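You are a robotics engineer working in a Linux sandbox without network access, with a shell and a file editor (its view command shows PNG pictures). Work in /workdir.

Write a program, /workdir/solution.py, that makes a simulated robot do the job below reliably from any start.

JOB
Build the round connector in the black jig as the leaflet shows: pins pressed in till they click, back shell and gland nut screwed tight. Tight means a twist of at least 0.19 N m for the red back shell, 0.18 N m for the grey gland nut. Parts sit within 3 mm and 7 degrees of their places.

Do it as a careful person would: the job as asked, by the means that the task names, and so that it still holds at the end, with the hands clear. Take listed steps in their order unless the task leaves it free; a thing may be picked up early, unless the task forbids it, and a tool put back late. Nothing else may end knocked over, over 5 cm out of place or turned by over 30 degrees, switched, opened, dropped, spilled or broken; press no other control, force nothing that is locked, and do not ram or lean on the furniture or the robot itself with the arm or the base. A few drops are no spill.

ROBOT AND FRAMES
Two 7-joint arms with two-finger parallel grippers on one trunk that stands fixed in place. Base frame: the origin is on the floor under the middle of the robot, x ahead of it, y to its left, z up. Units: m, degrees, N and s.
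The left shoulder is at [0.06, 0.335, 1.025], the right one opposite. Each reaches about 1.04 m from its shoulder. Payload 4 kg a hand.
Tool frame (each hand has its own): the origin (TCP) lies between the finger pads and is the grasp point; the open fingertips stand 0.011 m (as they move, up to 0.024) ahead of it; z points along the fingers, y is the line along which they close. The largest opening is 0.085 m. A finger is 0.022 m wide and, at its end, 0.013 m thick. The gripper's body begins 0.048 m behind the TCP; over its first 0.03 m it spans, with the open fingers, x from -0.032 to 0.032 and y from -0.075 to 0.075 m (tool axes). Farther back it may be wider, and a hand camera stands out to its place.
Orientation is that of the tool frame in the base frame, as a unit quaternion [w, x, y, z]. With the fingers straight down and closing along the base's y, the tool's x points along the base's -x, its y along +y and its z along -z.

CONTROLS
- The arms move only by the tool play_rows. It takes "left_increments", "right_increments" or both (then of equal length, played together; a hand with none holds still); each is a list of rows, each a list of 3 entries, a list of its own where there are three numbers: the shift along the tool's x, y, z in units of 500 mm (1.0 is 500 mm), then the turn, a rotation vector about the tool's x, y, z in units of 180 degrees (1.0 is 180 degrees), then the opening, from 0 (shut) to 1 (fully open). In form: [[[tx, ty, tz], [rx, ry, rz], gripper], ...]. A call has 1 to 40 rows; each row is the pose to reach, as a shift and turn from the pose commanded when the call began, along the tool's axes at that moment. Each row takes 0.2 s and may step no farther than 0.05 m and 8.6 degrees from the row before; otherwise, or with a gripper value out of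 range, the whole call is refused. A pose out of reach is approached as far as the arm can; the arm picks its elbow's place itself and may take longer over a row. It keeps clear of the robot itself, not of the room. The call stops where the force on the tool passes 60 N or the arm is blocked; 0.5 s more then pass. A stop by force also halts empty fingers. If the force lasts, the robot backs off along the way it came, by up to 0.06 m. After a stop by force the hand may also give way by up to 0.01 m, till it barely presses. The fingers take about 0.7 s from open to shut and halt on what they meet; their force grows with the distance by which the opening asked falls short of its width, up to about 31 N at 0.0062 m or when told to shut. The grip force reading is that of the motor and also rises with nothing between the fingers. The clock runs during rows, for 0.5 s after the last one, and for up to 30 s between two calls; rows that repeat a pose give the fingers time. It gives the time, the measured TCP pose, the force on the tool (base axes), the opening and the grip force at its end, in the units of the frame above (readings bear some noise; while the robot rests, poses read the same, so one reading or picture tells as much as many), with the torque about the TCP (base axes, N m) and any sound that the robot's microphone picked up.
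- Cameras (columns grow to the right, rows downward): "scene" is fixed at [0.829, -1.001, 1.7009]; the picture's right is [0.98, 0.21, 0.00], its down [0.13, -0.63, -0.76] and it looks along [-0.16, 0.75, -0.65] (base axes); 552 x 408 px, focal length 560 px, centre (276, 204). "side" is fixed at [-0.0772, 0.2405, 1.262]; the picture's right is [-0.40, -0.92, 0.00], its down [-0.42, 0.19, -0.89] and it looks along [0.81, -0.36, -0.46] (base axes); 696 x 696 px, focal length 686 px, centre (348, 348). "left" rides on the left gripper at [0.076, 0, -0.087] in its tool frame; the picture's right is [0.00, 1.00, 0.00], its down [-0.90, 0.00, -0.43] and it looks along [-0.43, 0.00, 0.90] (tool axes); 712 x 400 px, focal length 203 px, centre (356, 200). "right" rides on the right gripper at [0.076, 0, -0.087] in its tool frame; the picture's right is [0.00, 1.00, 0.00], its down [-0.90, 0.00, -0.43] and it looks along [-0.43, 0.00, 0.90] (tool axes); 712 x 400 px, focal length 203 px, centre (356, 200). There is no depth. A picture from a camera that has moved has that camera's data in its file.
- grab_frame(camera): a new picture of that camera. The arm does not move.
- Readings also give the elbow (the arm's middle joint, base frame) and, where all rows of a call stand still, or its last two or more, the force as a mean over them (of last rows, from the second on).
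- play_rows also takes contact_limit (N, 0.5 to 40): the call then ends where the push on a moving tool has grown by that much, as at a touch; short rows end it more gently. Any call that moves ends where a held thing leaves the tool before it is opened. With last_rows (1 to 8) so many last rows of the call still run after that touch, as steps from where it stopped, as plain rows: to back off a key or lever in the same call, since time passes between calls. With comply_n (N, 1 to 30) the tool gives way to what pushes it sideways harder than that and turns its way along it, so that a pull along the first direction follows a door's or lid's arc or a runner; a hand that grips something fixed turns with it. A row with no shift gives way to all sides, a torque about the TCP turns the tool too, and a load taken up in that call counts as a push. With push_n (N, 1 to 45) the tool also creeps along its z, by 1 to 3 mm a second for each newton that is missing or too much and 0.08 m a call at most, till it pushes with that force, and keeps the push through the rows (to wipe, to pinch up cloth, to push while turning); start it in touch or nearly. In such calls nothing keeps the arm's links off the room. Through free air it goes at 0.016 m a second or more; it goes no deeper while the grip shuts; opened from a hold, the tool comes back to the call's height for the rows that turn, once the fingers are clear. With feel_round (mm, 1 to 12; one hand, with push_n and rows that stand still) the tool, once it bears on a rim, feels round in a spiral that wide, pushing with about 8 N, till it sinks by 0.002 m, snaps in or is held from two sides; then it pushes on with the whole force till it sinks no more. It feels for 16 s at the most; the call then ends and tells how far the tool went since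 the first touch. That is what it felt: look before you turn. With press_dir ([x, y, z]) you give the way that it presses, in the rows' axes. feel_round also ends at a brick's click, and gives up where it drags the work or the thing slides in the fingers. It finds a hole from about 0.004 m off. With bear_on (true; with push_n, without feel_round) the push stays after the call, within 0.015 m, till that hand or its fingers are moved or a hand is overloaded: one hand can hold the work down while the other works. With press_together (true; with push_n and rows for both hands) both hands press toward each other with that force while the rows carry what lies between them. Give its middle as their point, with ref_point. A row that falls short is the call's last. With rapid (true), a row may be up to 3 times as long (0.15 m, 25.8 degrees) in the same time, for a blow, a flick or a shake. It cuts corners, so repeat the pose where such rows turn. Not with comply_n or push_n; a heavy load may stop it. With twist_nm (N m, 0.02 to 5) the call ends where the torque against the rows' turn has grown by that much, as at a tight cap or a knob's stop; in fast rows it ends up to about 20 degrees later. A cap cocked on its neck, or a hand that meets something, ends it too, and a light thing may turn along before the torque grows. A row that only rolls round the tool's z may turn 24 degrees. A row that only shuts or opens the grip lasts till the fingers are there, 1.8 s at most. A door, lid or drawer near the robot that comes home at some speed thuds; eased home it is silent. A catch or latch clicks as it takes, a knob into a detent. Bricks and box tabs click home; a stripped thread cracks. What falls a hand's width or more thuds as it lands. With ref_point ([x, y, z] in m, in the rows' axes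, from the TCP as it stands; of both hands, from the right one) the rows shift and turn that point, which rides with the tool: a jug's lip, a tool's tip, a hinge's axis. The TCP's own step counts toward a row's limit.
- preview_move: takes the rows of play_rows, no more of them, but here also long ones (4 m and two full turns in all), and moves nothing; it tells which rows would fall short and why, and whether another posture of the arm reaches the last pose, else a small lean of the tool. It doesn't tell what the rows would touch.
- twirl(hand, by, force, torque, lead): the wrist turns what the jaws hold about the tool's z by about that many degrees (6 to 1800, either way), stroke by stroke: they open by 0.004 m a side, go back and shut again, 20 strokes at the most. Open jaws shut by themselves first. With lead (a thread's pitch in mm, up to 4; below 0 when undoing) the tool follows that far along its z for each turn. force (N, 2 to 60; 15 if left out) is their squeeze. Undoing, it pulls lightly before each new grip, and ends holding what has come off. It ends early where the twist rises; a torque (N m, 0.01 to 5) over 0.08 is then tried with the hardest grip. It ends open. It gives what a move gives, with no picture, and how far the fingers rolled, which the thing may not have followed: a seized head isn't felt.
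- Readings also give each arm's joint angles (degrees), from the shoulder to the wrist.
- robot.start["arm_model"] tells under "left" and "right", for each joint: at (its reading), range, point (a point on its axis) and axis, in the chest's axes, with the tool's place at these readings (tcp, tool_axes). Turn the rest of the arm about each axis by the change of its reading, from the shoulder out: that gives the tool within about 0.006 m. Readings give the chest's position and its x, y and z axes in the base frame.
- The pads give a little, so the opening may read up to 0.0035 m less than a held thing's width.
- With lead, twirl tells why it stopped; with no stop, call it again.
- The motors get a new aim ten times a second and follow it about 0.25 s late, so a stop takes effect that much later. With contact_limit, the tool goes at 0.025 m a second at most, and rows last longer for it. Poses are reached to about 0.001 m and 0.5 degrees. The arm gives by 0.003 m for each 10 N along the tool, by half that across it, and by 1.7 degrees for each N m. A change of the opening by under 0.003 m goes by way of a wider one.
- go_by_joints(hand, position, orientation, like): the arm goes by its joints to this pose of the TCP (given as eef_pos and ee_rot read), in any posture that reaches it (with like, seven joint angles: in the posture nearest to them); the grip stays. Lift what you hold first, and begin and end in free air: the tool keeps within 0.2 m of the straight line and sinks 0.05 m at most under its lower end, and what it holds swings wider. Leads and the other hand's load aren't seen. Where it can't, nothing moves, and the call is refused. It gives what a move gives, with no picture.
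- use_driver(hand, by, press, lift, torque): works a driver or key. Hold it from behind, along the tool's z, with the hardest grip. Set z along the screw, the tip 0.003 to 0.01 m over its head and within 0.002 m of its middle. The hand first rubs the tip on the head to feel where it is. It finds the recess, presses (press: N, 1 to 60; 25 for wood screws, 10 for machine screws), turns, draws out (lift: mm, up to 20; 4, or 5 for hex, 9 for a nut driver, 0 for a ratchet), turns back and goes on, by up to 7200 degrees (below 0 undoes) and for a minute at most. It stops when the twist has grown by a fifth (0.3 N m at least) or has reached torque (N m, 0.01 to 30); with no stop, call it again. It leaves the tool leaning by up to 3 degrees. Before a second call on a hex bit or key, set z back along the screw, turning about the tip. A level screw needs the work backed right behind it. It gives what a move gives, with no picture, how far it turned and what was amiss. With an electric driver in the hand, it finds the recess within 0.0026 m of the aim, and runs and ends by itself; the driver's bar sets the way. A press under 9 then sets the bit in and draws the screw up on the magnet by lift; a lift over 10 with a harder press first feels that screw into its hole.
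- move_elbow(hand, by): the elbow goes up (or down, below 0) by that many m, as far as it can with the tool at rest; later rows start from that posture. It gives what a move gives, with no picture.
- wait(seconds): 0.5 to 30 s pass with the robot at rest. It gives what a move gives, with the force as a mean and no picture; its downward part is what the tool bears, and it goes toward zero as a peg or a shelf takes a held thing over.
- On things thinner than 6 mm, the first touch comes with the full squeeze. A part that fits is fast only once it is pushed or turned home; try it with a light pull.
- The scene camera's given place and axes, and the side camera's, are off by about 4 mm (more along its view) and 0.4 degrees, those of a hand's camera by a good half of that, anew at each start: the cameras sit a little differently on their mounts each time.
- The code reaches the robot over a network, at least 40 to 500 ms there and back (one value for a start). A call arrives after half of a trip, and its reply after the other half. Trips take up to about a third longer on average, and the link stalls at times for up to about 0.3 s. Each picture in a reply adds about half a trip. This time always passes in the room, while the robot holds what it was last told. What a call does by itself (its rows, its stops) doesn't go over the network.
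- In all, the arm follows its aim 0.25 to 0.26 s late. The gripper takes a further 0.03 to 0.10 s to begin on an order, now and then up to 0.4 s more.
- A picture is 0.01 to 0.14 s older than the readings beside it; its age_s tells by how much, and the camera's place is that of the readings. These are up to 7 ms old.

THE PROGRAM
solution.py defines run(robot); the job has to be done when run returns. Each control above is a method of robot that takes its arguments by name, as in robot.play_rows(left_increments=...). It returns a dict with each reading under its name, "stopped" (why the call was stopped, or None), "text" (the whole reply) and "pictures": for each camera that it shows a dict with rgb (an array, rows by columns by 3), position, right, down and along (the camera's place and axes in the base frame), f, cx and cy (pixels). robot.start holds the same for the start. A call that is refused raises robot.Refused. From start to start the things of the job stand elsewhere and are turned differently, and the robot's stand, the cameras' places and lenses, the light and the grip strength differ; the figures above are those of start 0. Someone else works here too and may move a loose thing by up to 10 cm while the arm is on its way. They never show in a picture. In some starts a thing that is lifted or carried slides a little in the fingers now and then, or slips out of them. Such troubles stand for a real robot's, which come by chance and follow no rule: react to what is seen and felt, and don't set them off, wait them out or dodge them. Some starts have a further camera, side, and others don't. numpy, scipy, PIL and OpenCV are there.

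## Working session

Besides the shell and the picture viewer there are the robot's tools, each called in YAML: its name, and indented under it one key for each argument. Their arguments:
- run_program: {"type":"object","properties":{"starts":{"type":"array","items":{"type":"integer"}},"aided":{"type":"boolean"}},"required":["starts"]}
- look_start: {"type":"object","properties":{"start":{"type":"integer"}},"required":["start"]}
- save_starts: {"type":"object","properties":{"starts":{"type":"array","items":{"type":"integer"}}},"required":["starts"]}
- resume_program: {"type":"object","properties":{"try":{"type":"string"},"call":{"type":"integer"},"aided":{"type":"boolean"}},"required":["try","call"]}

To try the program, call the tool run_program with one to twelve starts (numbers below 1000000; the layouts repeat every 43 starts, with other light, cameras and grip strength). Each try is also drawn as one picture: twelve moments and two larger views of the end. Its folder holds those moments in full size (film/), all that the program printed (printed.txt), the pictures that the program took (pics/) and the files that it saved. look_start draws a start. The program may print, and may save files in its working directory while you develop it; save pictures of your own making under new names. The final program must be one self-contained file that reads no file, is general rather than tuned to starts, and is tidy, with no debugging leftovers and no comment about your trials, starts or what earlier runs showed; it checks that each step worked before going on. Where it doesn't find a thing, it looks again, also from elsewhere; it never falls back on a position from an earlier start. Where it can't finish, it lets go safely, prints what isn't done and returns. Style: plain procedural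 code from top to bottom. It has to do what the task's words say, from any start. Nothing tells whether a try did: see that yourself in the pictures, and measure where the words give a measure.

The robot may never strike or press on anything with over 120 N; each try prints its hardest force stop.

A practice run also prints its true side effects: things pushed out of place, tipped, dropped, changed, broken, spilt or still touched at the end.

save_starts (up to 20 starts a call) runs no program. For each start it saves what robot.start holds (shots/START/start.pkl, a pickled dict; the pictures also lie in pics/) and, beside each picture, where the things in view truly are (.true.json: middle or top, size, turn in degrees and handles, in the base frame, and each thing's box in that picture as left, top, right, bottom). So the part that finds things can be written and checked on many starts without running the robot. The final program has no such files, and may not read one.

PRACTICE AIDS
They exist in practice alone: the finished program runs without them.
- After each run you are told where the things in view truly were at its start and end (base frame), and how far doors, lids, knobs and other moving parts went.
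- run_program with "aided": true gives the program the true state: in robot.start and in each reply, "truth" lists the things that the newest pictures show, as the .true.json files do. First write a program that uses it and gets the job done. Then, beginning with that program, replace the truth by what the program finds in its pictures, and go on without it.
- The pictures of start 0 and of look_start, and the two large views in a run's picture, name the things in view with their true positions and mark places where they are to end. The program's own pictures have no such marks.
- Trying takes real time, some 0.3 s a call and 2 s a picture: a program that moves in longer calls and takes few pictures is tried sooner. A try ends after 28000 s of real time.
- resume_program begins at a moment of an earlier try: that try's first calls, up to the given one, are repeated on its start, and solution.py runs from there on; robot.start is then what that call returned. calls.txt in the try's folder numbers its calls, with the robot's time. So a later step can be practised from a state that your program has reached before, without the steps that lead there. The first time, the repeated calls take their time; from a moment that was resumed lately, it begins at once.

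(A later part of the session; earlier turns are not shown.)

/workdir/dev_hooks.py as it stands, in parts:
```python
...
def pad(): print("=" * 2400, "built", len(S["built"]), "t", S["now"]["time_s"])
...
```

run_program:
  starts: [3010,3011,3013,3015,3017,3023,3027,3032,3036,3041,3048,3049]

```text
start 3010: the program ran to its end; ended at 890 s after 367 calls; force stops 0; side effects: none; picture: runs/040_start3010/film.png
truly, at the start (base frame, m): flanged shell middle [0.592, 0.006, 0.759], turned -118.0 degrees; orange insert middle [0.717, -0.161, 0.753], turned -133.0 degrees; white pin spacer middle [0.716, 0.086, 0.746], turned -105.0 degrees; black rubber seal middle [0.602, -0.126, 0.751], turned -102.0 degrees; yellow clamp ring middle [0.865, -0.263, 0.746], turned -90.0 degrees; green earth pin middle [0.485, 0.104, 0.777], turned -16.0 degrees; brass pin middle [0.419, 0.122, 0.778], turned -16.0 degrees; brass pin middle [0.452, 0.113, 0.778], turned -16.0 degrees; brass pin middle [0.518, 0.095, 0.778], turned -16.0 degrees; brass pin middle [0.55, 0.085, 0.778], turned -16.0 degrees; red back shell middle [0.947, -0.182, 0.778], turned -82.0 degrees; grey gland nut middle [0.775, -0.077, 0.753], turned -3.0 degrees; pin rack middle [0.485, 0.104, 0.765], turned -16.0 degrees; leaflet middle [0.816, 0.225, 0.873], turned -40.0 degrees
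truly, at the end (base frame, m): flanged shell middle [0.679, -0.028, 0.763], turned -44.0 degrees; orange insert middle [0.68, -0.027, 0.783], turned -44.0 degrees; white pin spacer middle [0.679, -0.028, 0.802], turned -44.0 degrees; black rubber seal middle [0.679, -0.028, 0.845], turned -106.0 degrees; yellow clamp ring middle [0.679, -0.027, 0.852], turned -45.0 degrees; green earth pin middle [0.689, -0.018, 0.783], turned -90.0 degrees; brass pin middle [0.692, -0.034, 0.785], turned -42.0 degrees; brass pin middle [0.677, -0.042, 0.785], turned 29.0 degrees; brass pin middle [0.664, -0.031, 0.785], turned -67.0 degrees; brass pin middle [0.672, -0.015, 0.785], turned -32.0 degrees; red back shell middle [0.679, -0.028, 0.808], turned -20.0 degrees; grey gland nut middle [0.679, -0.028, 0.849], turned -5.0 degrees; door middle [0.404, 0.899, 0.999], turned to 0.0 degrees (shut 0.0, open 100.0); door lever middle [0.609, 0.695, 1.021], turned to -0.0 degrees (shut 0.0, open 40.0)
truly, parts that move: door turns from 0 (shut) to 100 (open) degrees: 0 at the start, 0 to 0 on the way, 0 at the end; door lever turns from 0 (shut) to 40 (open) degrees: -0 at the start, -0 to -0 on the way, -0 at the end
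The connector is built.

start 3011: the program ran to its end; ended at 883 s after 346 calls; force stops 0; side effects: none; picture: runs/040_start3011/film.png
truly, at the start (base frame, m): flanged shell middle [0.464, 0.068, 0.759], turned -1.0 degrees; orange insert middle [0.397, 0.149, 0.753], turned 161.0 degrees; white pin spacer middle [0.787, -0.242, 0.746], turned -32.0 degrees; black rubber seal middle [0.658, 0.052, 0.751], turned -175.0 degrees; yellow clamp ring middle [0.432, -0.023, 0.746], turned 88.0 degrees; green earth pin middle [0.558, 0.154, 0.777], turned -43.0 degrees; brass pin middle [0.509, 0.2, 0.778], turned -43.0 degrees; brass pin middle [0.534, 0.177, 0.778], turned -43.0 degrees; brass pin middle [0.583, 0.131, 0.778], turned -43.0 degrees; brass pin middle [0.608, 0.108, 0.778], turned -43.0 degrees; red back shell middle [0.895, -0.147, 0.778], turned 23.0 degrees; grey gland nut middle [0.703, 0.005, 0.753], turned -44.0 degrees; pin rack middle [0.558, 0.154, 0.765], turned -43.0 degrees; leaflet middle [0.816, 0.157, 0.873], turned -48.0 degrees; door lever middle [0.538, 0.695, 1.021], turned to -0.0 degrees (shut 0.0, open 40.0)
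truly, at the end (base frame, m): flanged shell middle [0.608, -0.028, 0.763], turned -44.0 degrees; orange insert middle [0.61, -0.027, 0.783], turned -43.0 degrees; white pin spacer middle [0.609, -0.028, 0.802], turned 29.0 degrees; black rubber seal middle [0.609, -0.028, 0.845], turned 169.0 degrees; yellow clamp ring middle [0.609, -0.028, 0.852], turned 103.0 degrees; green earth pin middle [0.618, -0.018, 0.783], turned -83.0 degrees; brass pin middle [0.622, -0.034, 0.785], turned -42.0 degrees; brass pin middle [0.607, -0.043, 0.785], turned -51.0 degrees; brass pin middle [0.594, -0.031, 0.785], turned -19.0 degrees; brass pin middle [0.601, -0.016, 0.785], turned -54.0 degrees; red back shell middle [0.608, -0.028, 0.808], turned 101.0 degrees; grey gland nut middle [0.608, -0.028, 0.849], turned -60.0 degrees; door lever middle [0.538, 0.695, 1.021], turned to -0.0 degrees (shut 0.0, open 40.0); door middle [0.334, 0.899, 0.999], turned to 0.0 degrees (shut 0.0, open 100.0)
truly, parts that move: door lever turns from 0 (shut) to 40 (open) degrees: -0 at the start, -0 to -0 on the way, -0 at the end; door turns from 0 (shut) to 100 (open) degrees: 0 at the start, 0 to 0 on the way, 0 at the end
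The connector is built.

start 3013: the program ran to its end; ended at 819 s after 330 calls; force stops 0; side effects: none; picture: runs/040_start3013/film.png
truly, at the start (base frame, m): flanged shell middle [0.585, -0.111, 0.759], turned 79.0 degrees; orange insert middle [0.33, -0.104, 0.753], turned -5.0 degrees; white pin spacer middle [0.453, -0.569, 0.746], turned -102.0 degrees; black rubber seal middle [0.298, -0.247, 0.751], turned -137.0 degrees; yellow clamp ring middle [0.511, -0.309, 0.746], turned -30.0 degrees; green earth pin middle [0.441, -0.156, 0.777], turned -86.0 degrees; brass pin middle [0.436, -0.089, 0.778], turned -86.0 degrees; brass pin middle [0.439, -0.122, 0.778], turned -86.0 degrees; brass pin middle [0.444, -0.19, 0.778], turned -86.0 degrees; brass pin middle [0.447, -0.224, 0.778], turned -86.0 degrees; red back shell middle [0.496, -0.465, 0.778], turned -74.0 degrees; grey gland nut middle [0.364, -0.48, 0.753], turned -137.0 degrees; leaflet middle [0.689, -0.418, 0.873], turned -93.0 degrees; pin rack middle [0.441, -0.156, 0.765], turned -86.0 degrees
truly, at the end (base frame, m): flanged shell middle [0.41, -0.35, 0.763], turned -90.0 degrees; orange insert middle [0.411, -0.35, 0.783], turned -92.0 degrees; white pin spacer middle [0.41, -0.35, 0.802], turned -92.0 degrees; black rubber seal middle [0.41, -0.35, 0.845], turned -138.0 degrees; yellow clamp ring middle [0.41, -0.35, 0.852], turned -31.0 degrees; green earth pin middle [0.424, -0.35, 0.783], turned -32.0 degrees; brass pin middle [0.414, -0.364, 0.785], turned -69.0 degrees; brass pin middle [0.398, -0.358, 0.785], turned -130.0 degrees; brass pin middle [0.398, -0.341, 0.785], turned -98.0 degrees; brass pin middle [0.415, -0.336, 0.785],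 turned -98.0 degrees; red back shell middle [0.41, -0.35, 0.808], turned -60.0 degrees; grey gland nut middle [0.41, -0.35, 0.849], turned -133.0 degrees
The connector is built.

start 3015: the program ran to its end; ended at 916 s after 384 calls; force stops 0; side effects: none; picture: runs/040_start3015/film.png
truly, at the start (base frame, m): flanged shell middle [0.486, -0.113, 0.759], turned -128.0 degrees; orange insert middle [0.573, 0.123, 0.753], turned -131.0 degrees; white pin spacer middle [0.894, -0.143, 0.746], turned 96.0 degrees; black rubber seal middle [0.614, -0.25, 0.751], turned 161.0 degrees; yellow clamp ring middle [0.789, -0.137, 0.746], turned 175.0 degrees; green earth pin middle [0.419, 0.08, 0.777], turned -50.0 degrees; brass pin middle [0.375, 0.132, 0.778], turned -50.0 degrees; brass pin middle [0.397, 0.106, 0.778], turned -50.0 degrees; brass pin middle [0.441, 0.054, 0.778], turned -50.0 degrees; brass pin middle [0.463, 0.029, 0.778], turned -50.0 degrees; red back shell middle [0.702, -0.27, 0.778], turned -97.0 degrees; grey gland nut middle [0.705, -0.11, 0.753], turned -157.0 degrees; pin rack middle [0.419, 0.08, 0.765], turned -50.0 degrees; leaflet middle [0.763, 0.14, 0.873], turned -46.0 degrees
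truly, at the end (base frame, m): flanged shell middle [0.573, -0.064, 0.763], turned -44.0 degrees; orange insert middle [0.574, -0.062, 0.783], turned -45.0 degrees; white pin spacer middle [0.573, -0.064, 0.802], turned 27.0 degrees; black rubber seal middle [0.573, -0.063, 0.845], turned 172.0 degrees; yellow clamp ring middle [0.573, -0.063, 0.852], turned -170.0 degrees; green earth pin middle [0.583, -0.053, 0.783], turned -98.0 degrees; brass pin middle [0.586, -0.07, 0.785], turned -76.0 degrees; brass pin middle [0.571, -0.078, 0.785], turned -67.0 degrees; brass pin middle [0.559, -0.066, 0.785], turned -86.0 degrees; brass pin middle [0.567, -0.051, 0.785], turned -61.0 degrees; red back shell middle [0.573, -0.064, 0.808], turned -80.0 degrees; grey gland nut middle [0.573, -0.064, 0.849], turned -163.0 degrees; door lever middle [0.503, 0.66, 1.021], turned to -0.0 degrees (shut 0.0, open 40.0); door middle [0.298, 0.864, 0.999], turned to 0.0 degrees (shut 0.0, open 100.0)
truly, parts that move: door lever turns from 0 (shut) to 40 (open) degrees: -0 at the start, -0 to -0 on the way, -0 at the end; door turns from 0 (shut) to 100 (open) degrees: 0 at the start, 0 to 0 on the way, 0 at the end
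The connector is built.

start 3017: the program ran to its end; ended at 1109 s after 430 calls; force stops 0; side effects: none; picture: runs/040_start3017/film.png
truly, at the start (base frame, m): flanged shell middle [0.469, 0.123, 0.759], turned -118.0 degrees; orange insert middle [0.563, -0.087, 0.753], turned -46.0 degrees; white pin spacer middle [0.521, -0.033, 0.746], turned 123.0 degrees; black rubber seal middle [0.6, 0.203, 0.751], turned 109.0 degrees; yellow clamp ring middle [0.67, 0.1, 0.746], turned 89.0 degrees; green earth pin middle [0.554, 0.168, 0.777], turned -47.0 degrees; brass pin middle [0.507, 0.217, 0.778], turned -47.0 degrees; brass pin middle [0.53, 0.192, 0.778], turned -47.0 degrees; brass pin middle [0.577, 0.143, 0.778], turned -47.0 degrees; brass pin middle [0.6, 0.118, 0.778], turned -47.0 degrees; red back shell middle [0.739, -0.197, 0.778], turned -41.0 degrees; grey gland nut middle [0.681, -0.095, 0.753], turned -60.0 degrees; pin rack middle [0.554, 0.168, 0.765], turned -47.0 degrees; leaflet middle [0.785, 0.229, 0.873], turned -44.0 degrees; door lever middle [0.573, 0.731, 1.021], turned to -0.0 degrees (shut 0.0, open 40.0)
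truly, at the end (base frame, m): flanged shell middle [0.643, 0.007, 0.763], turned -44.0 degrees; orange insert middle [0.645, 0.008, 0.783], turned -45.0 degrees; white pin spacer middle [0.643, 0.008, 0.802], turned 99.0 degrees; black rubber seal middle [0.644, 0.007, 0.845], turned 95.0 degrees; yellow clamp ring middle [0.644, 0.007, 0.852], turned 75.0 degrees; green earth pin middle [0.654, 0.018, 0.783], turned -3.0 degrees; brass pin middle [0.657, 0.001, 0.785], turned -35.0 degrees; brass pin middle [0.642, -0.007, 0.785], turned -139.0 degrees; brass pin middle [0.629, 0.005, 0.785], turned -50.0 degrees; brass pin middle [0.637, 0.02, 0.785], turned 101.0 degrees; red back shell middle [0.643, 0.007, 0.808], turned 1.0 degrees; grey gland nut middle [0.643, 0.007, 0.849], turned -67.0 degrees; door lever middle [0.573, 0.731, 1.021], turned to -0.0 degrees (shut 0.0, open 40.0); door middle [0.369, 0.935, 0.999], turned to 0.0 degrees (shut 0.0, open 100.0)
truly, parts that move: door lever turns from 0 (shut) to 40 (open) degrees: -0 at the start, -0 to -0 on the way, -0 at the end; door turns from 0 (shut) to 100 (open) degrees: 0 at the start, 0 to 0 on the way, 0 at the end
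Trying again: the brass 1 does not press home
The connector is built.

start 3023: the program ran to its end; ended at 892 s after 358 calls; force stops 0; side effects: none; picture: runs/040_start3023/film.png
truly, at the start (base frame, m): flanged shell middle [0.48, -0.013, 0.759], turned -36.0 degrees; orange insert middle [0.354, 0.088, 0.753], turned 160.0 degrees; white pin spacer middle [0.607, 0.01, 0.746], turned 114.0 degrees; black rubber seal middle [0.832, -0.178, 0.751], turned 47.0 degrees; yellow clamp ring middle [0.581, -0.263, 0.746], turned 108.0 degrees; green earth pin middle [0.523, 0.11, 0.777], turned -42.0 degrees; brass pin middle [0.473, 0.156, 0.778], turned -42.0 degrees; brass pin middle [0.498, 0.133, 0.778], turned -42.0 degrees; brass pin middle [0.548, 0.087, 0.778], turned -42.0 degrees; brass pin middle [0.574, 0.064, 0.778], turned -42.0 degrees; red back shell middle [0.774, -0.406, 0.778], turned 91.0 degrees; grey gland nut middle [0.676, -0.223, 0.753], turned 112.0 degrees; pin rack middle [0.523, 0.11, 0.765], turned -42.0 degrees; leaflet middle [0.739, 0.13, 0.873], turned -51.0 degrees
truly, at the end (base frame, m): flanged shell middle [0.608, -0.099, 0.763], turned -44.0 degrees; orange insert middle [0.61, -0.098, 0.783], turned -44.0 degrees; white pin spacer middle [0.609, -0.099, 0.802], turned 101.0 degrees; black rubber seal middle [0.608, -0.099, 0.845], turned 47.0 degrees; yellow clamp ring middle [0.608, -0.099, 0.852], turned 123.0 degrees; green earth pin middle [0.619, -0.088, 0.783], turned 8.0 degrees; brass pin middle [0.621, -0.105, 0.785], turned -39.0 degrees; brass pin middle [0.606, -0.113, 0.785], turned -55.0 degrees; brass pin middle [0.594, -0.101, 0.785], turned -73.0 degrees; brass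 pin middle [0.602, -0.086, 0.785], turned -59.0 degrees; red back shell middle [0.608, -0.099, 0.808], turned 107.0 degrees; grey gland nut middle [0.608, -0.099, 0.849], turned 101.0 degrees; door middle [0.334, 0.829, 0.999], turned to 0.0 degrees (shut 0.0, open 100.0); door lever middle [0.538, 0.625, 1.021], turned to -0.0 degrees (shut 0.0, open 40.0)
truly, parts that move: door turns from 0 (shut) to 100 (open) degrees: 0 at the start, 0 to 0 on the way, 0 at the end; door lever turns from 0 (shut) to 40 (open) degrees: -0 at the start, -0 to -0 on the way, -0 at the end
The connector is built.

start 3027: the program ran to its end; ended at 870 s after 370 calls; force stops 0; side effects: none; picture: runs/040_start3027/film.png
truly, at the start (base frame, m): flanged shell middle [0.558, -0.056, 0.759], turned 31.0 degrees; orange insert middle [0.462, 0.111, 0.753], turned 48.0 degrees; white pin spacer middle [0.773, -0.264, 0.746], turned 127.0 degrees; black rubber seal middle [0.789, -0.052, 0.751], turned -91.0 degrees; yellow clamp ring middle [0.759, 0.051, 0.746], turned -106.0 degrees; green earth pin middle [0.648, 0.133, 0.777], turned -45.0 degrees; brass pin middle [0.6, 0.181, 0.778], turned -45.0 degrees; brass pin middle [0.624, 0.157, 0.778], turned -45.0 degrees; brass pin middle [0.672, 0.109, 0.778], turned -45.0 degrees; brass pin middle [0.696, 0.085, 0.778], turned -45.0 degrees; red back shell middle [0.703, -0.136, 0.778], turned 43.0 degrees; grey gland nut middle [0.872, -0.118, 0.753], turned -53.0 degrees; pin rack middle [0.648, 0.133, 0.765], turned -45.0 degrees; leaflet middle [0.829, 0.237, 0.873], turned -48.0 degrees
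truly, at the end (base frame, m): flanged shell middle [0.643, 0.007, 0.763], turned -44.0 degrees; orange insert middle [0.645, 0.008, 0.783], turned -42.0 degrees; white pin spacer middle [0.644, 0.007, 0.802], turned 174.0 degrees; black rubber seal middle [0.644, 0.007, 0.845], turned -105.0 degrees; yellow clamp ring middle [0.644, 0.007, 0.852], turned -105.0 degrees; green earth pin middle [0.654, 0.018, 0.783], turned -86.0 degrees; brass pin middle [0.657, 0.001, 0.785], turned -35.0 degrees; brass pin middle [0.642, -0.007, 0.785], turned -51.0 degrees; brass pin middle [0.63, 0.004, 0.785], turned -42.0 degrees; brass pin middle [0.637, 0.02, 0.785], turned -31.0 degrees; red back shell middle [0.643, 0.007, 0.808], turned 75.0 degrees; grey gland nut middle [0.643, 0.007, 0.849], turned -119.0 degrees; door middle [0.369, 0.935, 0.999], turned to 0.0 degrees (shut 0.0, open 100.0)
truly, parts that move: door turns from 0 (shut) to 100 (open) degrees: 0 at the start, 0 to 0 on the way, 0 at the end
The connector is built.

start 3032: the program ran to its end; ended at 784 s after 354 calls; force stops 0; side effects: none; picture: runs/040_start3032/film.png
truly, at the start (base frame, m): flanged shell middle [0.529, -0.176, 0.759], turned -27.0 degrees; orange insert middle [0.409, -0.015, 0.753], turned 0.0 degrees; white pin spacer middle [0.925, -0.196, 0.746], turned 11.0 degrees; black rubber seal middle [0.492, -0.048, 0.751], turned 121.0 degrees; yellow clamp ring middle [0.738, -0.086, 0.746], turned 54.0 degrees; green earth pin middle [0.548, 0.037, 0.777], turned -58.0 degrees; brass pin middle [0.512, 0.095, 0.778], turned -58.0 degrees; brass pin middle [0.53, 0.066, 0.778], turned -58.0 degrees; brass pin middle [0.566, 0.008, 0.778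], turned -58.0 degrees; brass pin middle [0.584, -0.021, 0.778], turned -58.0 degrees; red back shell middle [0.769, -0.279, 0.778], turned -84.0 degrees; grey gland nut middle [0.643, -0.267, 0.753], turned 149.0 degrees; pin rack middle [0.548, 0.037, 0.765], turned -58.0 degrees; leaflet middle [0.803, 0.075, 0.873], turned -39.0 degrees
truly, at the end (base frame, m): flanged shell middle [0.644, -0.134, 0.763], turned -44.0 degrees; orange insert middle [0.645, -0.133, 0.783], turned -45.0 degrees; white pin spacer middle [0.644, -0.134, 0.802], turned 99.0 degrees; black rubber seal middle [0.644, -0.134, 0.845], turned 108.0 degrees; yellow clamp ring middle [0.644, -0.134, 0.852], turned 53.0 degrees; green earth pin middle [0.654, -0.124, 0.783], turned -86.0 degrees; brass pin middle [0.657, -0.141, 0.785], turned -101.0 degrees; brass pin middle [0.642, -0.148, 0.785], turned -72.0 degrees; brass pin middle [0.63, -0.136, 0.785], turned -73.0 degrees; brass pin middle [0.637, -0.121, 0.785], turned -57.0 degrees; red back shell middle [0.644, -0.134, 0.808], turned -68.0 degrees; grey gland nut middle [0.644, -0.134, 0.849], turned 141.0 degrees; door middle [0.369, 0.793, 0.999], turned to 0.0 degrees (shut 0.0, open 100.0); door lever middle [0.573, 0.589, 1.021], turned to -0.0 degrees (shut 0.0, open 40.0)
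truly, parts that move: door turns from 0 (shut) to 100 (open) degrees: 0 at the start, 0 to 0 on the way, 0 at the end; door lever turns from 0 (shut) to 40 (open) degrees: -0 at the start, -0 to -0 on the way, -0 at the end
The connector is built.

start 3036: the program ran to its end; ended at 856 s after 333 calls; force stops 0; side effects: none; picture: runs/040_start3036/film.png
truly, at the start (base frame, m): flanged shell middle [0.463, 0.343, 0.759], turned -67.0 degrees; orange insert middle [0.578, 0.203, 0.753], turned -128.0 degrees; white pin spacer middle [0.702, -0.093, 0.746], turned 85.0 degrees; black rubber seal middle [0.765, -0.129, 0.751], turned 133.0 degrees; yellow clamp ring middle [0.526, 0.065, 0.746], turned 15.0 degrees; green earth pin middle [0.44, 0.206, 0.777], turned -32.0 degrees; brass pin middle [0.383, 0.242, 0.778], turned -32.0 degrees; brass pin middle [0.412, 0.224, 0.778], turned -32.0 degrees; brass pin middle [0.469, 0.189, 0.778], turned -32.0 degrees; brass pin middle [0.498, 0.171, 0.778], turned -32.0 degrees; red back shell middle [0.772, 0.003, 0.778], turned 130.0 degrees; grey gland nut middle [0.581, -0.006, 0.753], turned -36.0 degrees; leaflet middle [0.737, 0.345, 0.873], turned -38.0 degrees; pin rack middle [0.44, 0.206, 0.765], turned -32.0 degrees
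truly, at the end (base frame, m): flanged shell middle [0.608, 0.113, 0.763], turned -44.0 degrees; orange insert middle [0.609, 0.114, 0.783], turned -45.0 degrees; white pin spacer middle [0.608, 0.112, 0.802], turned 28.0 degrees; black rubber seal middle [0.608, 0.113, 0.845], turned 111.0 degrees; yellow clamp ring middle [0.608, 0.112, 0.852], turned 31.0 degrees; green earth pin middle [0.618, 0.123, 0.783], turned -2.0 degrees; brass pin middle [0.621, 0.106, 0.785], turned -33.0 degrees; brass pin middle [0.606, 0.098, 0.785], turned -96.0 degrees; brass pin middle [0.594, 0.11, 0.785], turned -35.0 degrees; brass pin middle [0.602, 0.126, 0.785], turned -63.0 degrees; red back shell middle [0.608, 0.113, 0.808], turned 118.0 degrees; grey gland nut middle [0.608, 0.113, 0.849], turned -39.0 degrees
The connector is built.

start 3041: the program ran to its end; ended at 768 s after 336 calls; force stops 0; side effects: none; picture: runs/040_start3041/film.png
truly, at the start (base frame, m): flanged shell middle [0.401, 0.026, 0.759], turned 135.0 degrees; orange insert middle [0.388, 0.143, 0.753], turned -101.0 degrees; white pin spacer middle [0.686, -0.249, 0.746], turned -9.0 degrees; black rubber seal middle [0.669, -0.176, 0.751], turned -147.0 degrees; yellow clamp ring middle [0.838, -0.17, 0.746], turned 148.0 degrees; green earth pin middle [0.465, 0.225, 0.777], turned -66.0 degrees; brass pin middle [0.437, 0.287, 0.778], turned -66.0 degrees; brass pin middle [0.451, 0.256, 0.778], turned -66.0 degrees; brass pin middle [0.479, 0.194, 0.778], turned -66.0 degrees; brass pin middle [0.492, 0.163, 0.778], turned -66.0 degrees; red back shell middle [0.583, -0.12, 0.778], turned 36.0 degrees; grey gland nut middle [0.849, -0.062, 0.753], turned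 -141.0 degrees; pin rack middle [0.465, 0.225, 0.765], turned -66.0 degrees; leaflet middle [0.748, 0.236, 0.873], turned -42.0 degrees; door lever middle [0.503, 0.731, 1.021], turned to -0.0 degrees (shut 0.0, open 40.0)
truly, at the end (base frame, m): flanged shell middle [0.573, 0.007, 0.763], turned -44.0 degrees; orange insert middle [0.574, 0.008, 0.783], turned -42.0 degrees; white pin spacer middle [0.573, 0.007, 0.802], turned 30.0 degrees; black rubber seal middle [0.573, 0.007, 0.845], turned -131.0 degrees; yellow clamp ring middle [0.574, 0.007, 0.852], turned 166.0 degrees; green earth pin middle [0.583, 0.018, 0.783], turned -98.0 degrees; brass pin middle [0.586, 0.001, 0.785], turned -141.0 degrees; brass pin middle [0.571, -0.007, 0.785], turned -69.0 degrees; brass pin middle [0.559, 0.004, 0.785], turned -101.0 degrees; brass pin middle [0.566, 0.02, 0.785], turned -81.0 degrees; red back shell middle [0.573, 0.007, 0.808], turned 52.0 degrees; grey gland nut middle [0.573, 0.007, 0.849], turned -107.0 degrees; door lever middle [0.503, 0.731, 1.021], turned to -0.0 degrees (shut 0.0, open 40.0); door middle [0.298, 0.935, 0.999], turned to 0.0 degrees (shut 0.0, open 100.0)
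truly, parts that move: door lever turns from 0 (shut) to 40 (open) degrees: -0 at the start, -0 to -0 on the way, -0 at the end; door turns from 0 (shut) to 100 (open) degrees: 0 at the start, 0 to 0 on the way, 0 at the end
The connector is built.

start 3048: the program ran to its end; ended at 1044 s after 421 calls; force stops 0; side effects: none; picture: runs/040_start3048/film.png
truly, at the start (base frame, m): flanged shell middle [0.456, 0.131, 0.759], turned 20.0 degrees; orange insert middle [0.374, 0.235, 0.753], turned 145.0 degrees; white pin spacer middle [0.855, -0.196, 0.746], turned -140.0 degrees; black rubber seal middle [0.764, -0.208, 0.751], turned 90.0 degrees; yellow clamp ring middle [0.785, 0.017, 0.746], turned 148.0 degrees; green earth pin middle [0.585, 0.221, 0.777], turned -77.0 degrees; brass pin middle [0.569, 0.288, 0.778], turned -77.0 degrees; brass pin middle [0.577, 0.254, 0.778], turned -77.0 degrees; brass pin middle [0.592, 0.188, 0.778], turned -77.0 degrees; brass pin middle [0.6, 0.155, 0.778], turned -77.0 degrees; red back shell middle [0.832, -0.051, 0.778], turned -116.0 degrees; grey gland nut middle [0.709, -0.103, 0.753], turned -87.0 degrees; pin rack middle [0.585, 0.221, 0.765], turned -77.0 degrees
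truly, at the end (base frame, m): flanged shell middle [0.679, 0.042, 0.763], turned -44.0 degrees; orange insert middle [0.68, 0.044, 0.783], turned -45.0 degrees; white pin spacer middle [0.679, 0.043, 0.802], turned -117.0 degrees; black rubber seal middle [0.678, 0.042, 0.845], turned 134.0 degrees; yellow clamp ring middle [0.678, 0.042, 0.852], turned 102.0 degrees; green earth pin middle [0.689, 0.053, 0.783], turned -93.0 degrees; brass pin middle [0.692, 0.036, 0.785], turned -128.0 degrees; brass pin middle [0.677, 0.029, 0.785], turned -82.0 degrees; brass pin middle [0.665, 0.041, 0.785], turned -81.0 degrees; brass pin middle [0.672, 0.056, 0.785], turned -79.0 degrees; red back shell middle [0.679, 0.042, 0.808], turned -161.0 degrees; grey gland nut middle [0.679, 0.042, 0.849], turned -135.0 degrees; door lever middle [0.609, 0.766, 1.021], turned to -0.0 degrees (shut 0.0, open 40.0); door middle [0.404, 0.97, 0.999], turned to 0.0 degrees (shut 0.0, open 100.0)
truly, parts that move: door lever turns from 0 (shut) to 40 (open) degrees: -0 at the start, -0 to -0 on the way, -0 at the end; door turns from 0 (shut) to 100 (open) degrees: 0 at the start, 0 to 0 on the way, 0 at the end
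The connector is built.

start 3049: the program ran to its end; ended at 847 s after 352 calls; force stops 0; side effects: none; picture: runs/040_start3049/film.png
truly, at the start (base frame, m): flanged shell middle [0.451, 0.071, 0.759], turned -19.0 degrees; orange insert middle [0.466, 0.187, 0.753], turned -25.0 degrees; white pin spacer middle [0.708, -0.103, 0.746], turned -13.0 degrees; black rubber seal middle [0.71, 0.066, 0.751], turned -6.0 degrees; yellow clamp ring middle [0.754, -0.156, 0.746], turned 52.0 degrees; green earth pin middle [0.571, 0.217, 0.777], turned -45.0 degrees; brass pin middle [0.523, 0.265, 0.778], turned -45.0 degrees; brass pin middle [0.547, 0.241, 0.778], turned -45.0 degrees; brass pin middle [0.594, 0.193, 0.778], turned -45.0 degrees; brass pin middle [0.618, 0.168, 0.778], turned -45.0 degrees; red back shell middle [0.964, -0.075, 0.778], turned 44.0 degrees; grey gland nut middle [0.527, 0.026, 0.753], turned 38.0 degrees; pin rack middle [0.571, 0.217, 0.765], turned -45.0 degrees; door lever middle [0.573, 0.731, 1.021], turned to -0.0 degrees (shut 0.0, open 40.0); leaflet middle [0.772, 0.247, 0.873], turned -39.0 degrees
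truly, at the end (base frame, m): flanged shell middle [0.643, 0.007, 0.763], turned -44.0 degrees; orange insert middle [0.645, 0.008, 0.783], turned -45.0 degrees; white pin spacer middle [0.644, 0.007, 0.802], turned -45.0 degrees; black rubber seal middle [0.644, 0.006, 0.845], turned 0.0 degrees; yellow clamp ring middle [0.644, 0.006, 0.852], turned 9.0 degrees; green earth pin middle [0.654, 0.017, 0.783], turned 0.0 degrees; brass pin middle [0.657, 0.0, 0.785], turned -36.0 degrees; brass pin middle [0.642, -0.007, 0.785], turned -85.0 degrees; brass pin middle [0.63, 0.005, 0.785], turned -47.0 degrees; brass pin middle [0.637, 0.02, 0.785], turned -61.0 degrees; red back shell middle [0.643, 0.007, 0.808], turned 121.0 degrees; grey gland nut middle [0.643, 0.007, 0.849], turned 25.0 degrees; door lever middle [0.573, 0.731, 1.021], turned to -0.0 degrees (shut 0.0, open 40.0); door middle [0.369, 0.935, 0.999], turned to 0.0 degrees (shut 0.0, open 100.0)
truly, parts that move: door lever turns from 0 (shut) to 40 (open) degrees: -0 at the start, -0 to -0 on the way, -0 at the end; door turns from 0 (shut) to 100 (open) degrees: 0 at the start, 0 to 0 on the way, 0 at the end
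The connector is built.
```

View /workdir/runs/040_start3017/film.png

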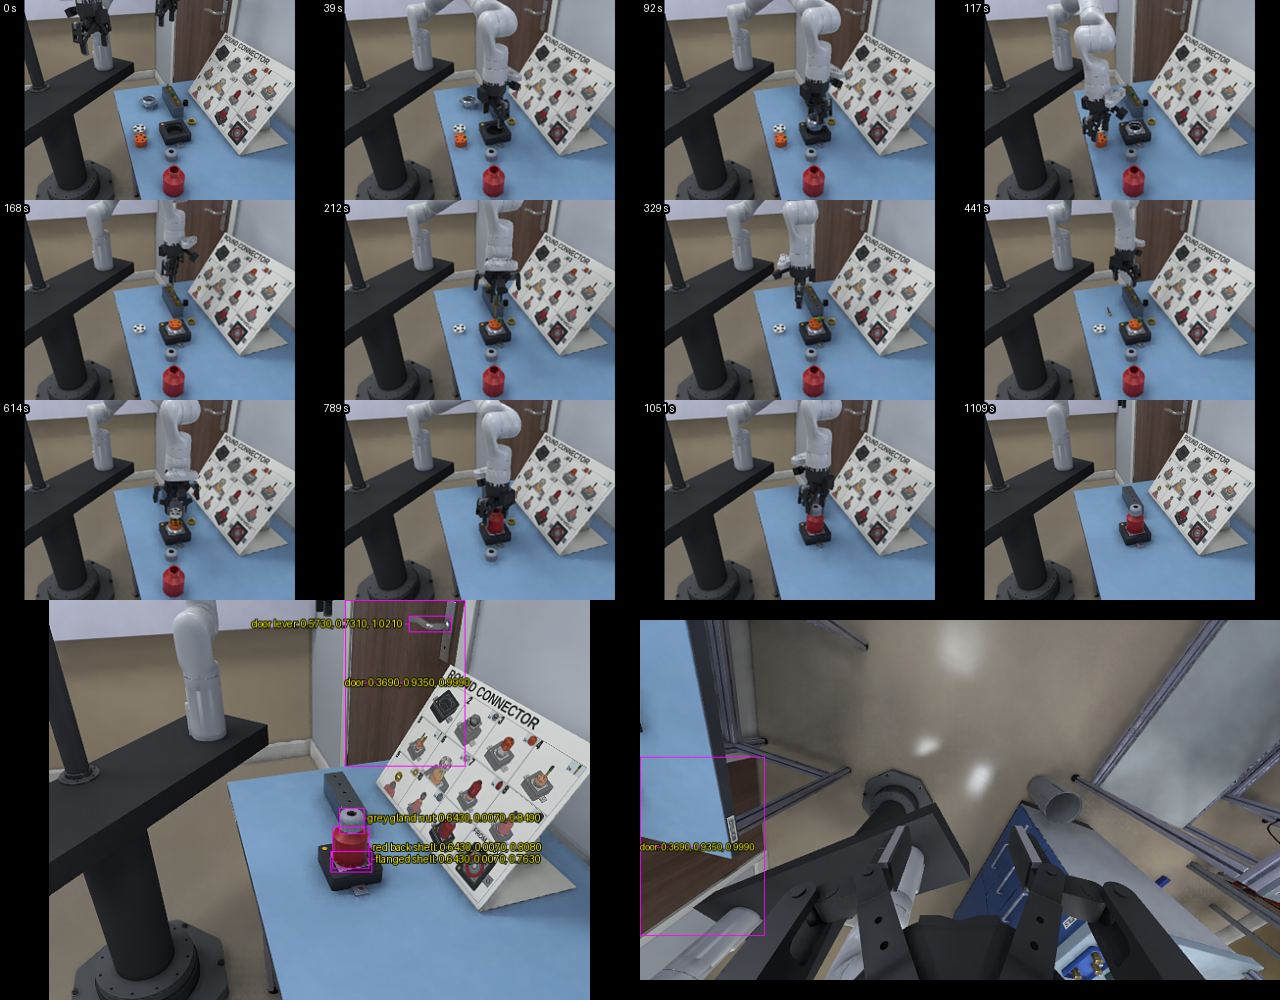

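```bash
cd /workdir; cp solution.py tmp/clean_040.py; sed -n 80,190p runs/040_start3017/calls.txt | tr '\n' ';'; ls runs/040_start3017/pics | head -80 | tr '\n' ' '
```

```text
80 168.5 s grab_frame;81 173.6 s play_rows;82 173.8 s grab_frame;83 175.3 s play_rows;84 176.5 s play_rows;85 177.6 s play_rows;86 178.8 s play_rows;87 179.9 s play_rows;88 182.3 s play_rows;89 183.6 s play_rows;90 184.8 s play_rows;91 186.4 s play_rows;92 188.3 s play_rows;93 190.1 s play_rows;94 191.3 s play_rows;95 195.0 s play_rows;96 195.3 s grab_frame;97 198.6 s play_rows;98 200.4 s play_rows;99 201.6 s play_rows;100 202.8 s play_rows;101 203.9 s play_rows;102 205.1 s play_rows;103 206.5 s play_rows;104 208.0 s play_rows;105 208.3 s grab_frame;106 212.0 s play_rows;107 212.3 s grab_frame;108 213.8 s play_rows;109 215.0 s play_rows;110 216.2 s play_rows;111 217.4 s play_rows;112 218.5 s play_rows;113 220.1 s play_rows;114 222.1 s play_rows;115 239.0 s play_rows;116 240.2 s play_rows;117 242.2 s play_rows;118 242.4 s grab_frame;119 244.2 s play_rows;120 245.4 s play_rows;121 247.2 s play_rows;122 249.2 s play_rows;123 253.0 s play_rows;124 254.4 s play_rows;125 255.5 s play_rows;126 257.1 s play_rows;127 258.2 s play_rows;128 259.4 s play_rows;129 260.5 s play_rows;130 261.7 s play_rows;131 263.4 s play_rows;132 265.2 s play_rows;133 266.5 s play_rows;134 267.9 s play_rows;135 269.5 s play_rows;136 271.3 s play_rows;137 274.4 s play_rows;138 276.1 s play_rows;139 280.9 s play_rows;140 281.1 s grab_frame;141 286.5 s play_rows;142 286.7 s grab_frame;143 289.6 s play_rows;144 289.8 s grab_frame;145 295.0 s play_rows;146 295.2 s grab_frame;147 305.6 s play_rows;148 305.8 s grab_frame;149 310.0 s play_rows;150 310.2 s grab_frame;151 314.6 s play_rows;152 314.9 s grab_frame;153 318.9 s play_rows;154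 319.2 s grab_frame;155 329.2 s play_rows;156 329.4 s grab_frame;157 334.8 s play_rows;158 335.1 s grab_frame;159 338.7 s play_rows;160 339.1 s grab_frame;161 344.2 s play_rows;162 344.4 s grab_frame;163 374.8 s preview_move;164 380.5 s play_rows;165 381.9 s play_rows;166 383.7 s play_rows;167 384.8 s play_rows;168 386.4 s play_rows;169 387.8 s play_rows;170 396.1 s preview_move;171 400.6 s play_rows;172 402.3 s play_rows;173 403.7 s play_rows;174 405.4 s play_rows;175 408.1 s play_rows;176 408.3 s grab_frame;177 413.9 s play_rows;178 414.1 s grab_frame;179 417.0 s play_rows;180 417.3 s grab_frame;181 422.8 s play_rows;182 423.0 s grab_frame;183 441.2 s preview_move;184 447.3 s play_rows;185 448.8 s play_rows;186 449.9 s play_rows;187 451.3 s play_rows;188 452.4 s play_rows;189 454.0 s play_rows;190 455.4 s play_rows;000_left.json 000_left.png 000_right.json 000_right.png 000_scene.json 000_scene.png 000_side.json 000_side.png 004_left.json 004_left.png 007_left.json 007_left.png 009_left.json 009_left.png 012_left.json 012_left.png 015_left.json 015_left.png 023_left.json 023_left.png 026_left.json 026_left.png 037_left.json 037_left.png 040_left.json 040_left.png 052_left.json 052_left.png 054_left.json 054_left.png 057_left.json 057_left.png 068_left.json 068_left.png 071_left.json 071_left.png 087_left.json 087_left.png 089_left.json 089_left.png 100_left.json 100_left.png 102_left.json 102_left.png 118_left.json 118_left.png 128_left.json 128_left.png 131_left.json 131_left.png 143_left.json 143_left.png 168_left.json 168_left.png 170_left.json 170_left.png 172_left.json 172_left.png 174_left.json 174_left.png 177_left.json 177_left.png 179_left.json 179_left.png 181_left.json 181_left.png 183_left.json 183_left.png 186_left.json 186_left.png 188_left.json 188_left.png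 190_left.json 190_left.png 192_left.json 192_left.png 208_left.json 208_left.png 210_left.json 210_left.png 
```

```bash
cd /workdir && python - <<'E'
import cv2,numpy as np
ims=[]
for n in (87,89,100,102,118,128,131,143,168,170,172,174):
    im=cv2.imread(f'runs/040_start3017/pics/{n:03d}_left.png')
    c=im[130:330,256:456] if n<160 else im[50:350,206:506]
    c=cv2.resize(c,(400,400),interpolation=cv2.INTER_CUBIC); cv2.putText(c,str(n),(5,20),0,0.7,(0,255,255),2); ims.append(c)
cv2.imwrite('tmp/a.png',np.vstack([np.hstack(ims[i:i+4]) for i in (0,4,8)]))
E
```

```text
(no output)
```

View /workdir/tmp/a.png

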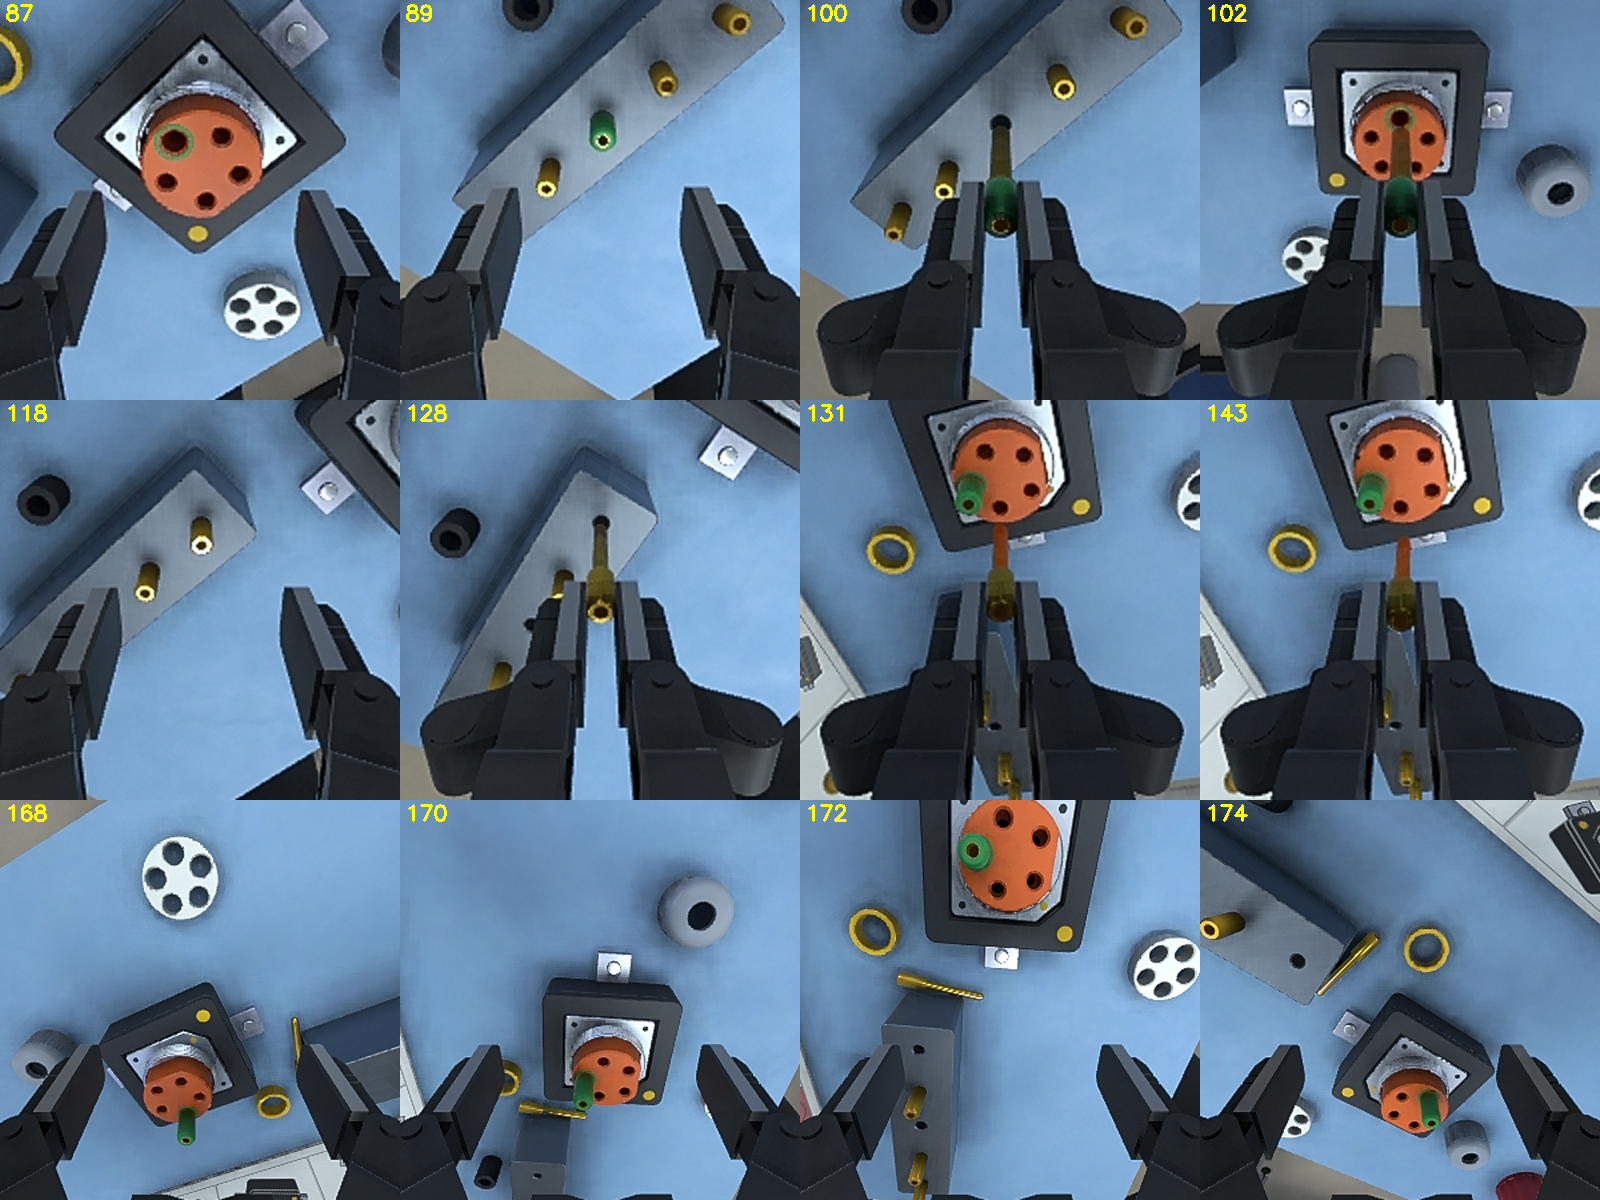

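```bash
cd /workdir && cat exp.py; cat > exp7.py <<'E'
_run = run
def run(robot):
    global ORDER
    ORDER = ORDER[:4]
    try: _run(robot)
    except Exception: traceback.print_exc(file=__import__('sys').stdout)
    pad()
E
python build.py exp7.py; cat src/d_fit.py | sed -n '1,/^def measure/p'
```

```text
_run = run
def run(robot):
    try: _run(robot)
    except Exception: traceback.print_exc(file=__import__('sys').stdout)
    pad()

# ---------------------------------------------------------------- measuring things by their edges

def hidden_by(kind, pose, eye, X):
    """Which of these base points that thing hides from the eye."""
    inverse = np.linalg.inv(pose)
    p, e = carry(inverse, X), carry(inverse, eye)
    d = np.where(np.abs(e - p) < 1e-6, 1e-6, e - p)
    if kind == "rack":
        a, b, h = BLOCKS[kind][0]
        first, last = np.sort([((-a, -b, 0) - p) / d, ((a, b, h - 0.001) - p) / d], axis=0)
        return np.maximum(first.max(1), 0) < last.min(1)
    nearest = -(p[:, :2] * d[:, :2]).sum(1) / ((d[:, :2] ** 2).sum(1) + 1e-12)
    hidden = np.zeros(len(X), bool)
    for r, bottom, top in BODIES[kind]:
        first, last = np.clip(np.sort([(z - p[:, 2]) / d[:, 2] for z in (bottom + 2e-4, top - 2e-4)], axis=0), 0, 1)
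        closest = p + np.clip(nearest, first, last)[:, None] * d
        hidden |= (last > first) & (np.hypot(closest[:, 0], closest[:, 1]) < r - 1e-4)
    return hidden


def contour(surface, eye):
    """Edge points where the line of sight grazes a round surface."""
    ray = eye - surface[:, :3]
    ray /= np.linalg.norm(ray, axis=1, keepdims=True)
    grazed = np.abs((ray * surface[:, 3:6]).sum(1)) < 0.04
    return np.column_stack([surface[:, :3], np.cross(ray, surface[:, 3:6]), surface[:, 6:]])[grazed]


def outline(kind, pose, view, covers=()):
    """The edges of a thing at this pose that the view shows, in the thing's frame."""
    eye = camera_pose(view)[:3, 3]
    rows, seen_from = EDGES[kind].copy(), carry(np.linalg.inv(pose), eye)
    rows[rows[:, 2] > seen_from[2], 3:6] *= -1
    if kind in SIDES:
        rows = np.vstack([rows, contour(SIDES[kind], seen_from)])
    X = carry(pose, rows[:, :3])
    shown = ~hidden_by(kind, pose, eye, X)
    for other, where in covers:
        shown &= ~hidden_by(other, where, eye, X)
    uv = project(view, X)
    for offset in ((2, 2), (2, -2), (-2, 2), (-2, -2)):
        shown &= sample(view["clear"], uv + offset) > 0.99
    spacing = 2.5 if kind.startswith("fallen") else 0.01
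    return rows[shown][np.unique(np.round(uv[shown] / spacing) @ (1e6, 1), return_index=True)[1]]


def normals(view, pose, rows):
    """Pixels of edge points, and the directions in which the edges' insides lie."""
    uv = project(view, carry(pose, rows[:, :3]))
    t = project(view, carry(pose, rows[:, :3] + 1e-4 * rows[:, 3:6])) - uv
    return uv, t[:, ::-1] * (1, -1) / (np.linalg.norm(t, axis=1, keepdims=True) + 1e-12)


def step_strength(slope, rows):
    """How well colour slopes (..., points, 3) fit the steps that these edge points expect."""
    steps = rows[:, 6:9]
    return np.where(steps.any(1), (slope * steps).sum(-1), 0.6 * np.linalg.norm(slope, axis=-1))


def trace(view, pose, rows, reach):
    """Seek each edge across its line: where it is found, its direction, its weight and its offset."""
    uv, n = normals(view, pose, rows)
    s = np.arange(-reach - 2, reach + 2.01, 0.25)
    sideways = n[:, ::-1] * (0.8, -0.8)
    profile = sum(sample(view["rgb"], uv + k * sideways + s[:, None, None] * n) for k in (-1, 0, 1)) / 3
    g = step_strength(4 * gaussian_filter1d(profile, 2.4, axis=0, order=1), rows)
    peak = (g[1:-1] > g[2:]) & (g[1:-1] >= g[:-2]) & (np.abs(s[1:-1, None]) <= reach)
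    score = np.where(peak, g[1:-1] * np.exp(-0.5 * (s[1:-1, None] / reach) ** 2), 0)
    k, i = score.argmax(0) + 1, np.arange(len(rows))
    before, top, after = g[k - 1, i], g[k, i], g[k + 1, i]
    found = score.max(0) > 2
    offset = found * (s[k] + 0.125 * (before - after) / np.minimum(before - 2 * top + after, -1e-6))
    return uv + n * offset[:, None], n, found * np.minimum(1, top / 8), offset


def match(kind, pose, views, covers=()):
    """The share of a thing's edges that lie where this pose puts them."""
    good, count = 0.0, 0
    for view in views:
        rows = outline(kind, pose, view, covers)
        if len(rows):
            _, _, weight, offset = trace(view, pose, rows, 2.0)
            good += (weight * np.exp(-0.5 * (offset / 0.7) ** 2)).sum()
        count += max(len(rows), 0.3 * len(EDGES[kind]))
    return good / count


def ring_share(pose, views):
    """The share of the green ring on the insert's top that the best view shows; a half if none faces the top."""
    shares = []
    for view in views:
        eye = carry(np.linalg.inv(pose), camera_pose(view)[:3, 3]) - 0.026 * UP
        if eye[2] > 0.5 * np.linalg.norm(eye):
            ring, face = (np.log(sample(view["rgb"], project(view, carry(pose, arc(r, .026, ANY, centre)[:, :3]))) + 4)
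                          for r, centre in ((.006, HOLES[0]), (.003, (0, 0))))
            greener = (ring - np.median(face, axis=0)) @ (-1, 1, 0)
            shares.append(np.mean((greener > 0.25) & (ring[:, 1] > ring[:, 2] + 0.1)))
    return max(shares, default=0.5)


def top_up(name, pose, views):
    """False for an insert that shows no green ring: by its edges alone it looks the same upside down."""
    return name != "insert" or ring_share(pose, views) > 0.3


def fit(kind, guess, views, spread, pivot=None, covers=(), start=None, mount=False, reaches=(4, 3, 2, 1.5, 1.5)):
    """The pose near guess whose edges fit the views best, and how well they fit.

    spread tells how far it may shift (m) and turn (degrees) in the axes of pivot.
    With mount, the place of the views' camera on its hand is fitted too.
    """
    pivot = guess if pivot is None else pivot
    inside = np.linalg.inv(pivot) @ guess
    hand = views[0]["camera"]
    scale = np.r_[spread[:3], np.radians(spread[3:]), [0.003] * 3, np.radians([0.4] * 3)]
    count = 12 if mount else 6
    v = np.zeros(12)
    if start is not None:
        offset = np.linalg.inv(pivot) @ start @ np.linalg.inv(inside)
        v[:6] = np.r_[offset[:3, 3], Rotation.from_matrix(offset[:3, :3]).as_rotvec()] / scale[:6]

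    def place(v):
        return nudged(pivot, v[:6] * scale[:6]) @ inside

    def misses(v, seen):
        pose, seat = place(v), v[6:] * scale[6:] if mount else None
        return np.concatenate([((project(view, carry(pose, X), seat) - uv) * n).sum(1) for view, X, uv, n, _ in seen])

    for reach in reaches:
        shown = [(view, outline(kind, place(v), view, covers)) for view in views]
        seen = [(view, rows[:, :3]) + trace(view, place(v), rows, reach)[:3] for view, rows in shown if len(rows)]
        if not seen:
            return guess, 0.0
        weight = np.concatenate([entry[4] for entry in seen])
        for repeat in range(4):
            miss = misses(v, seen)
            J = np.column_stack([(misses(v + 0.01 * e, seen) - miss) / 0.01 for e in np.eye(12)[:count]])
            w = weight / (1 + (miss / max(0.4, reach / (2 + repeat))) ** 2)
            v[:count] -= np.linalg.solve(J.T @ (J * w[:, None]) + np.eye(count), J.T @ (w * miss) + v[:count])
        if mount:
            S["mount"][hand] = v[6:] * scale[6:]
    return place(v), match(kind, place(v), views, covers)


def slopes(view, blur):
    """The picture's slopes along its rows and its columns."""
    if ("slopes", blur) not in view:
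        soft = cv2.GaussianBlur(view["rgb"], (0, 0), blur)
        view["slopes", blur] = [cv2.Sobel(soft, -1, 1 - k, k) * blur / 8 for k in (0, 1)]
    return view["slopes", blur]


def scan(kind, poses, shifts, views, covers=(), blur=1.0):
    """For each pose the shift at which the pictures' slopes fit its edges best, best first."""
    found = []
    for pose in poses:
        score = np.zeros(len(shifts))
        for view in views:
            rows = outline(kind, pose, view, covers)
            if len(rows):
                n = normals(view, pose, rows)[1]
                uv = project(view, carry(pose, rows[:, :3]) + shifts[:, None])
                slope = sum(sample(image, uv) * n[:, k, None] for k, image in enumerate(slopes(view, blur)))
                score += np.tanh(step_strength(slope, rows) / 10).mean(1)
        if score.any():
            found.append((score.max(), shifted(pose, shifts[score.argmax()])))
    return [pose for _, pose in sorted(found, key=lambda entry: -entry[0])]


STANDING = (0.01, 0.01, 1e-5, 0.01, 0.01, 10)


def measure(kind, guess, views, span=0.006, any_yaw=False, spread=STANDING, covers=()):
```

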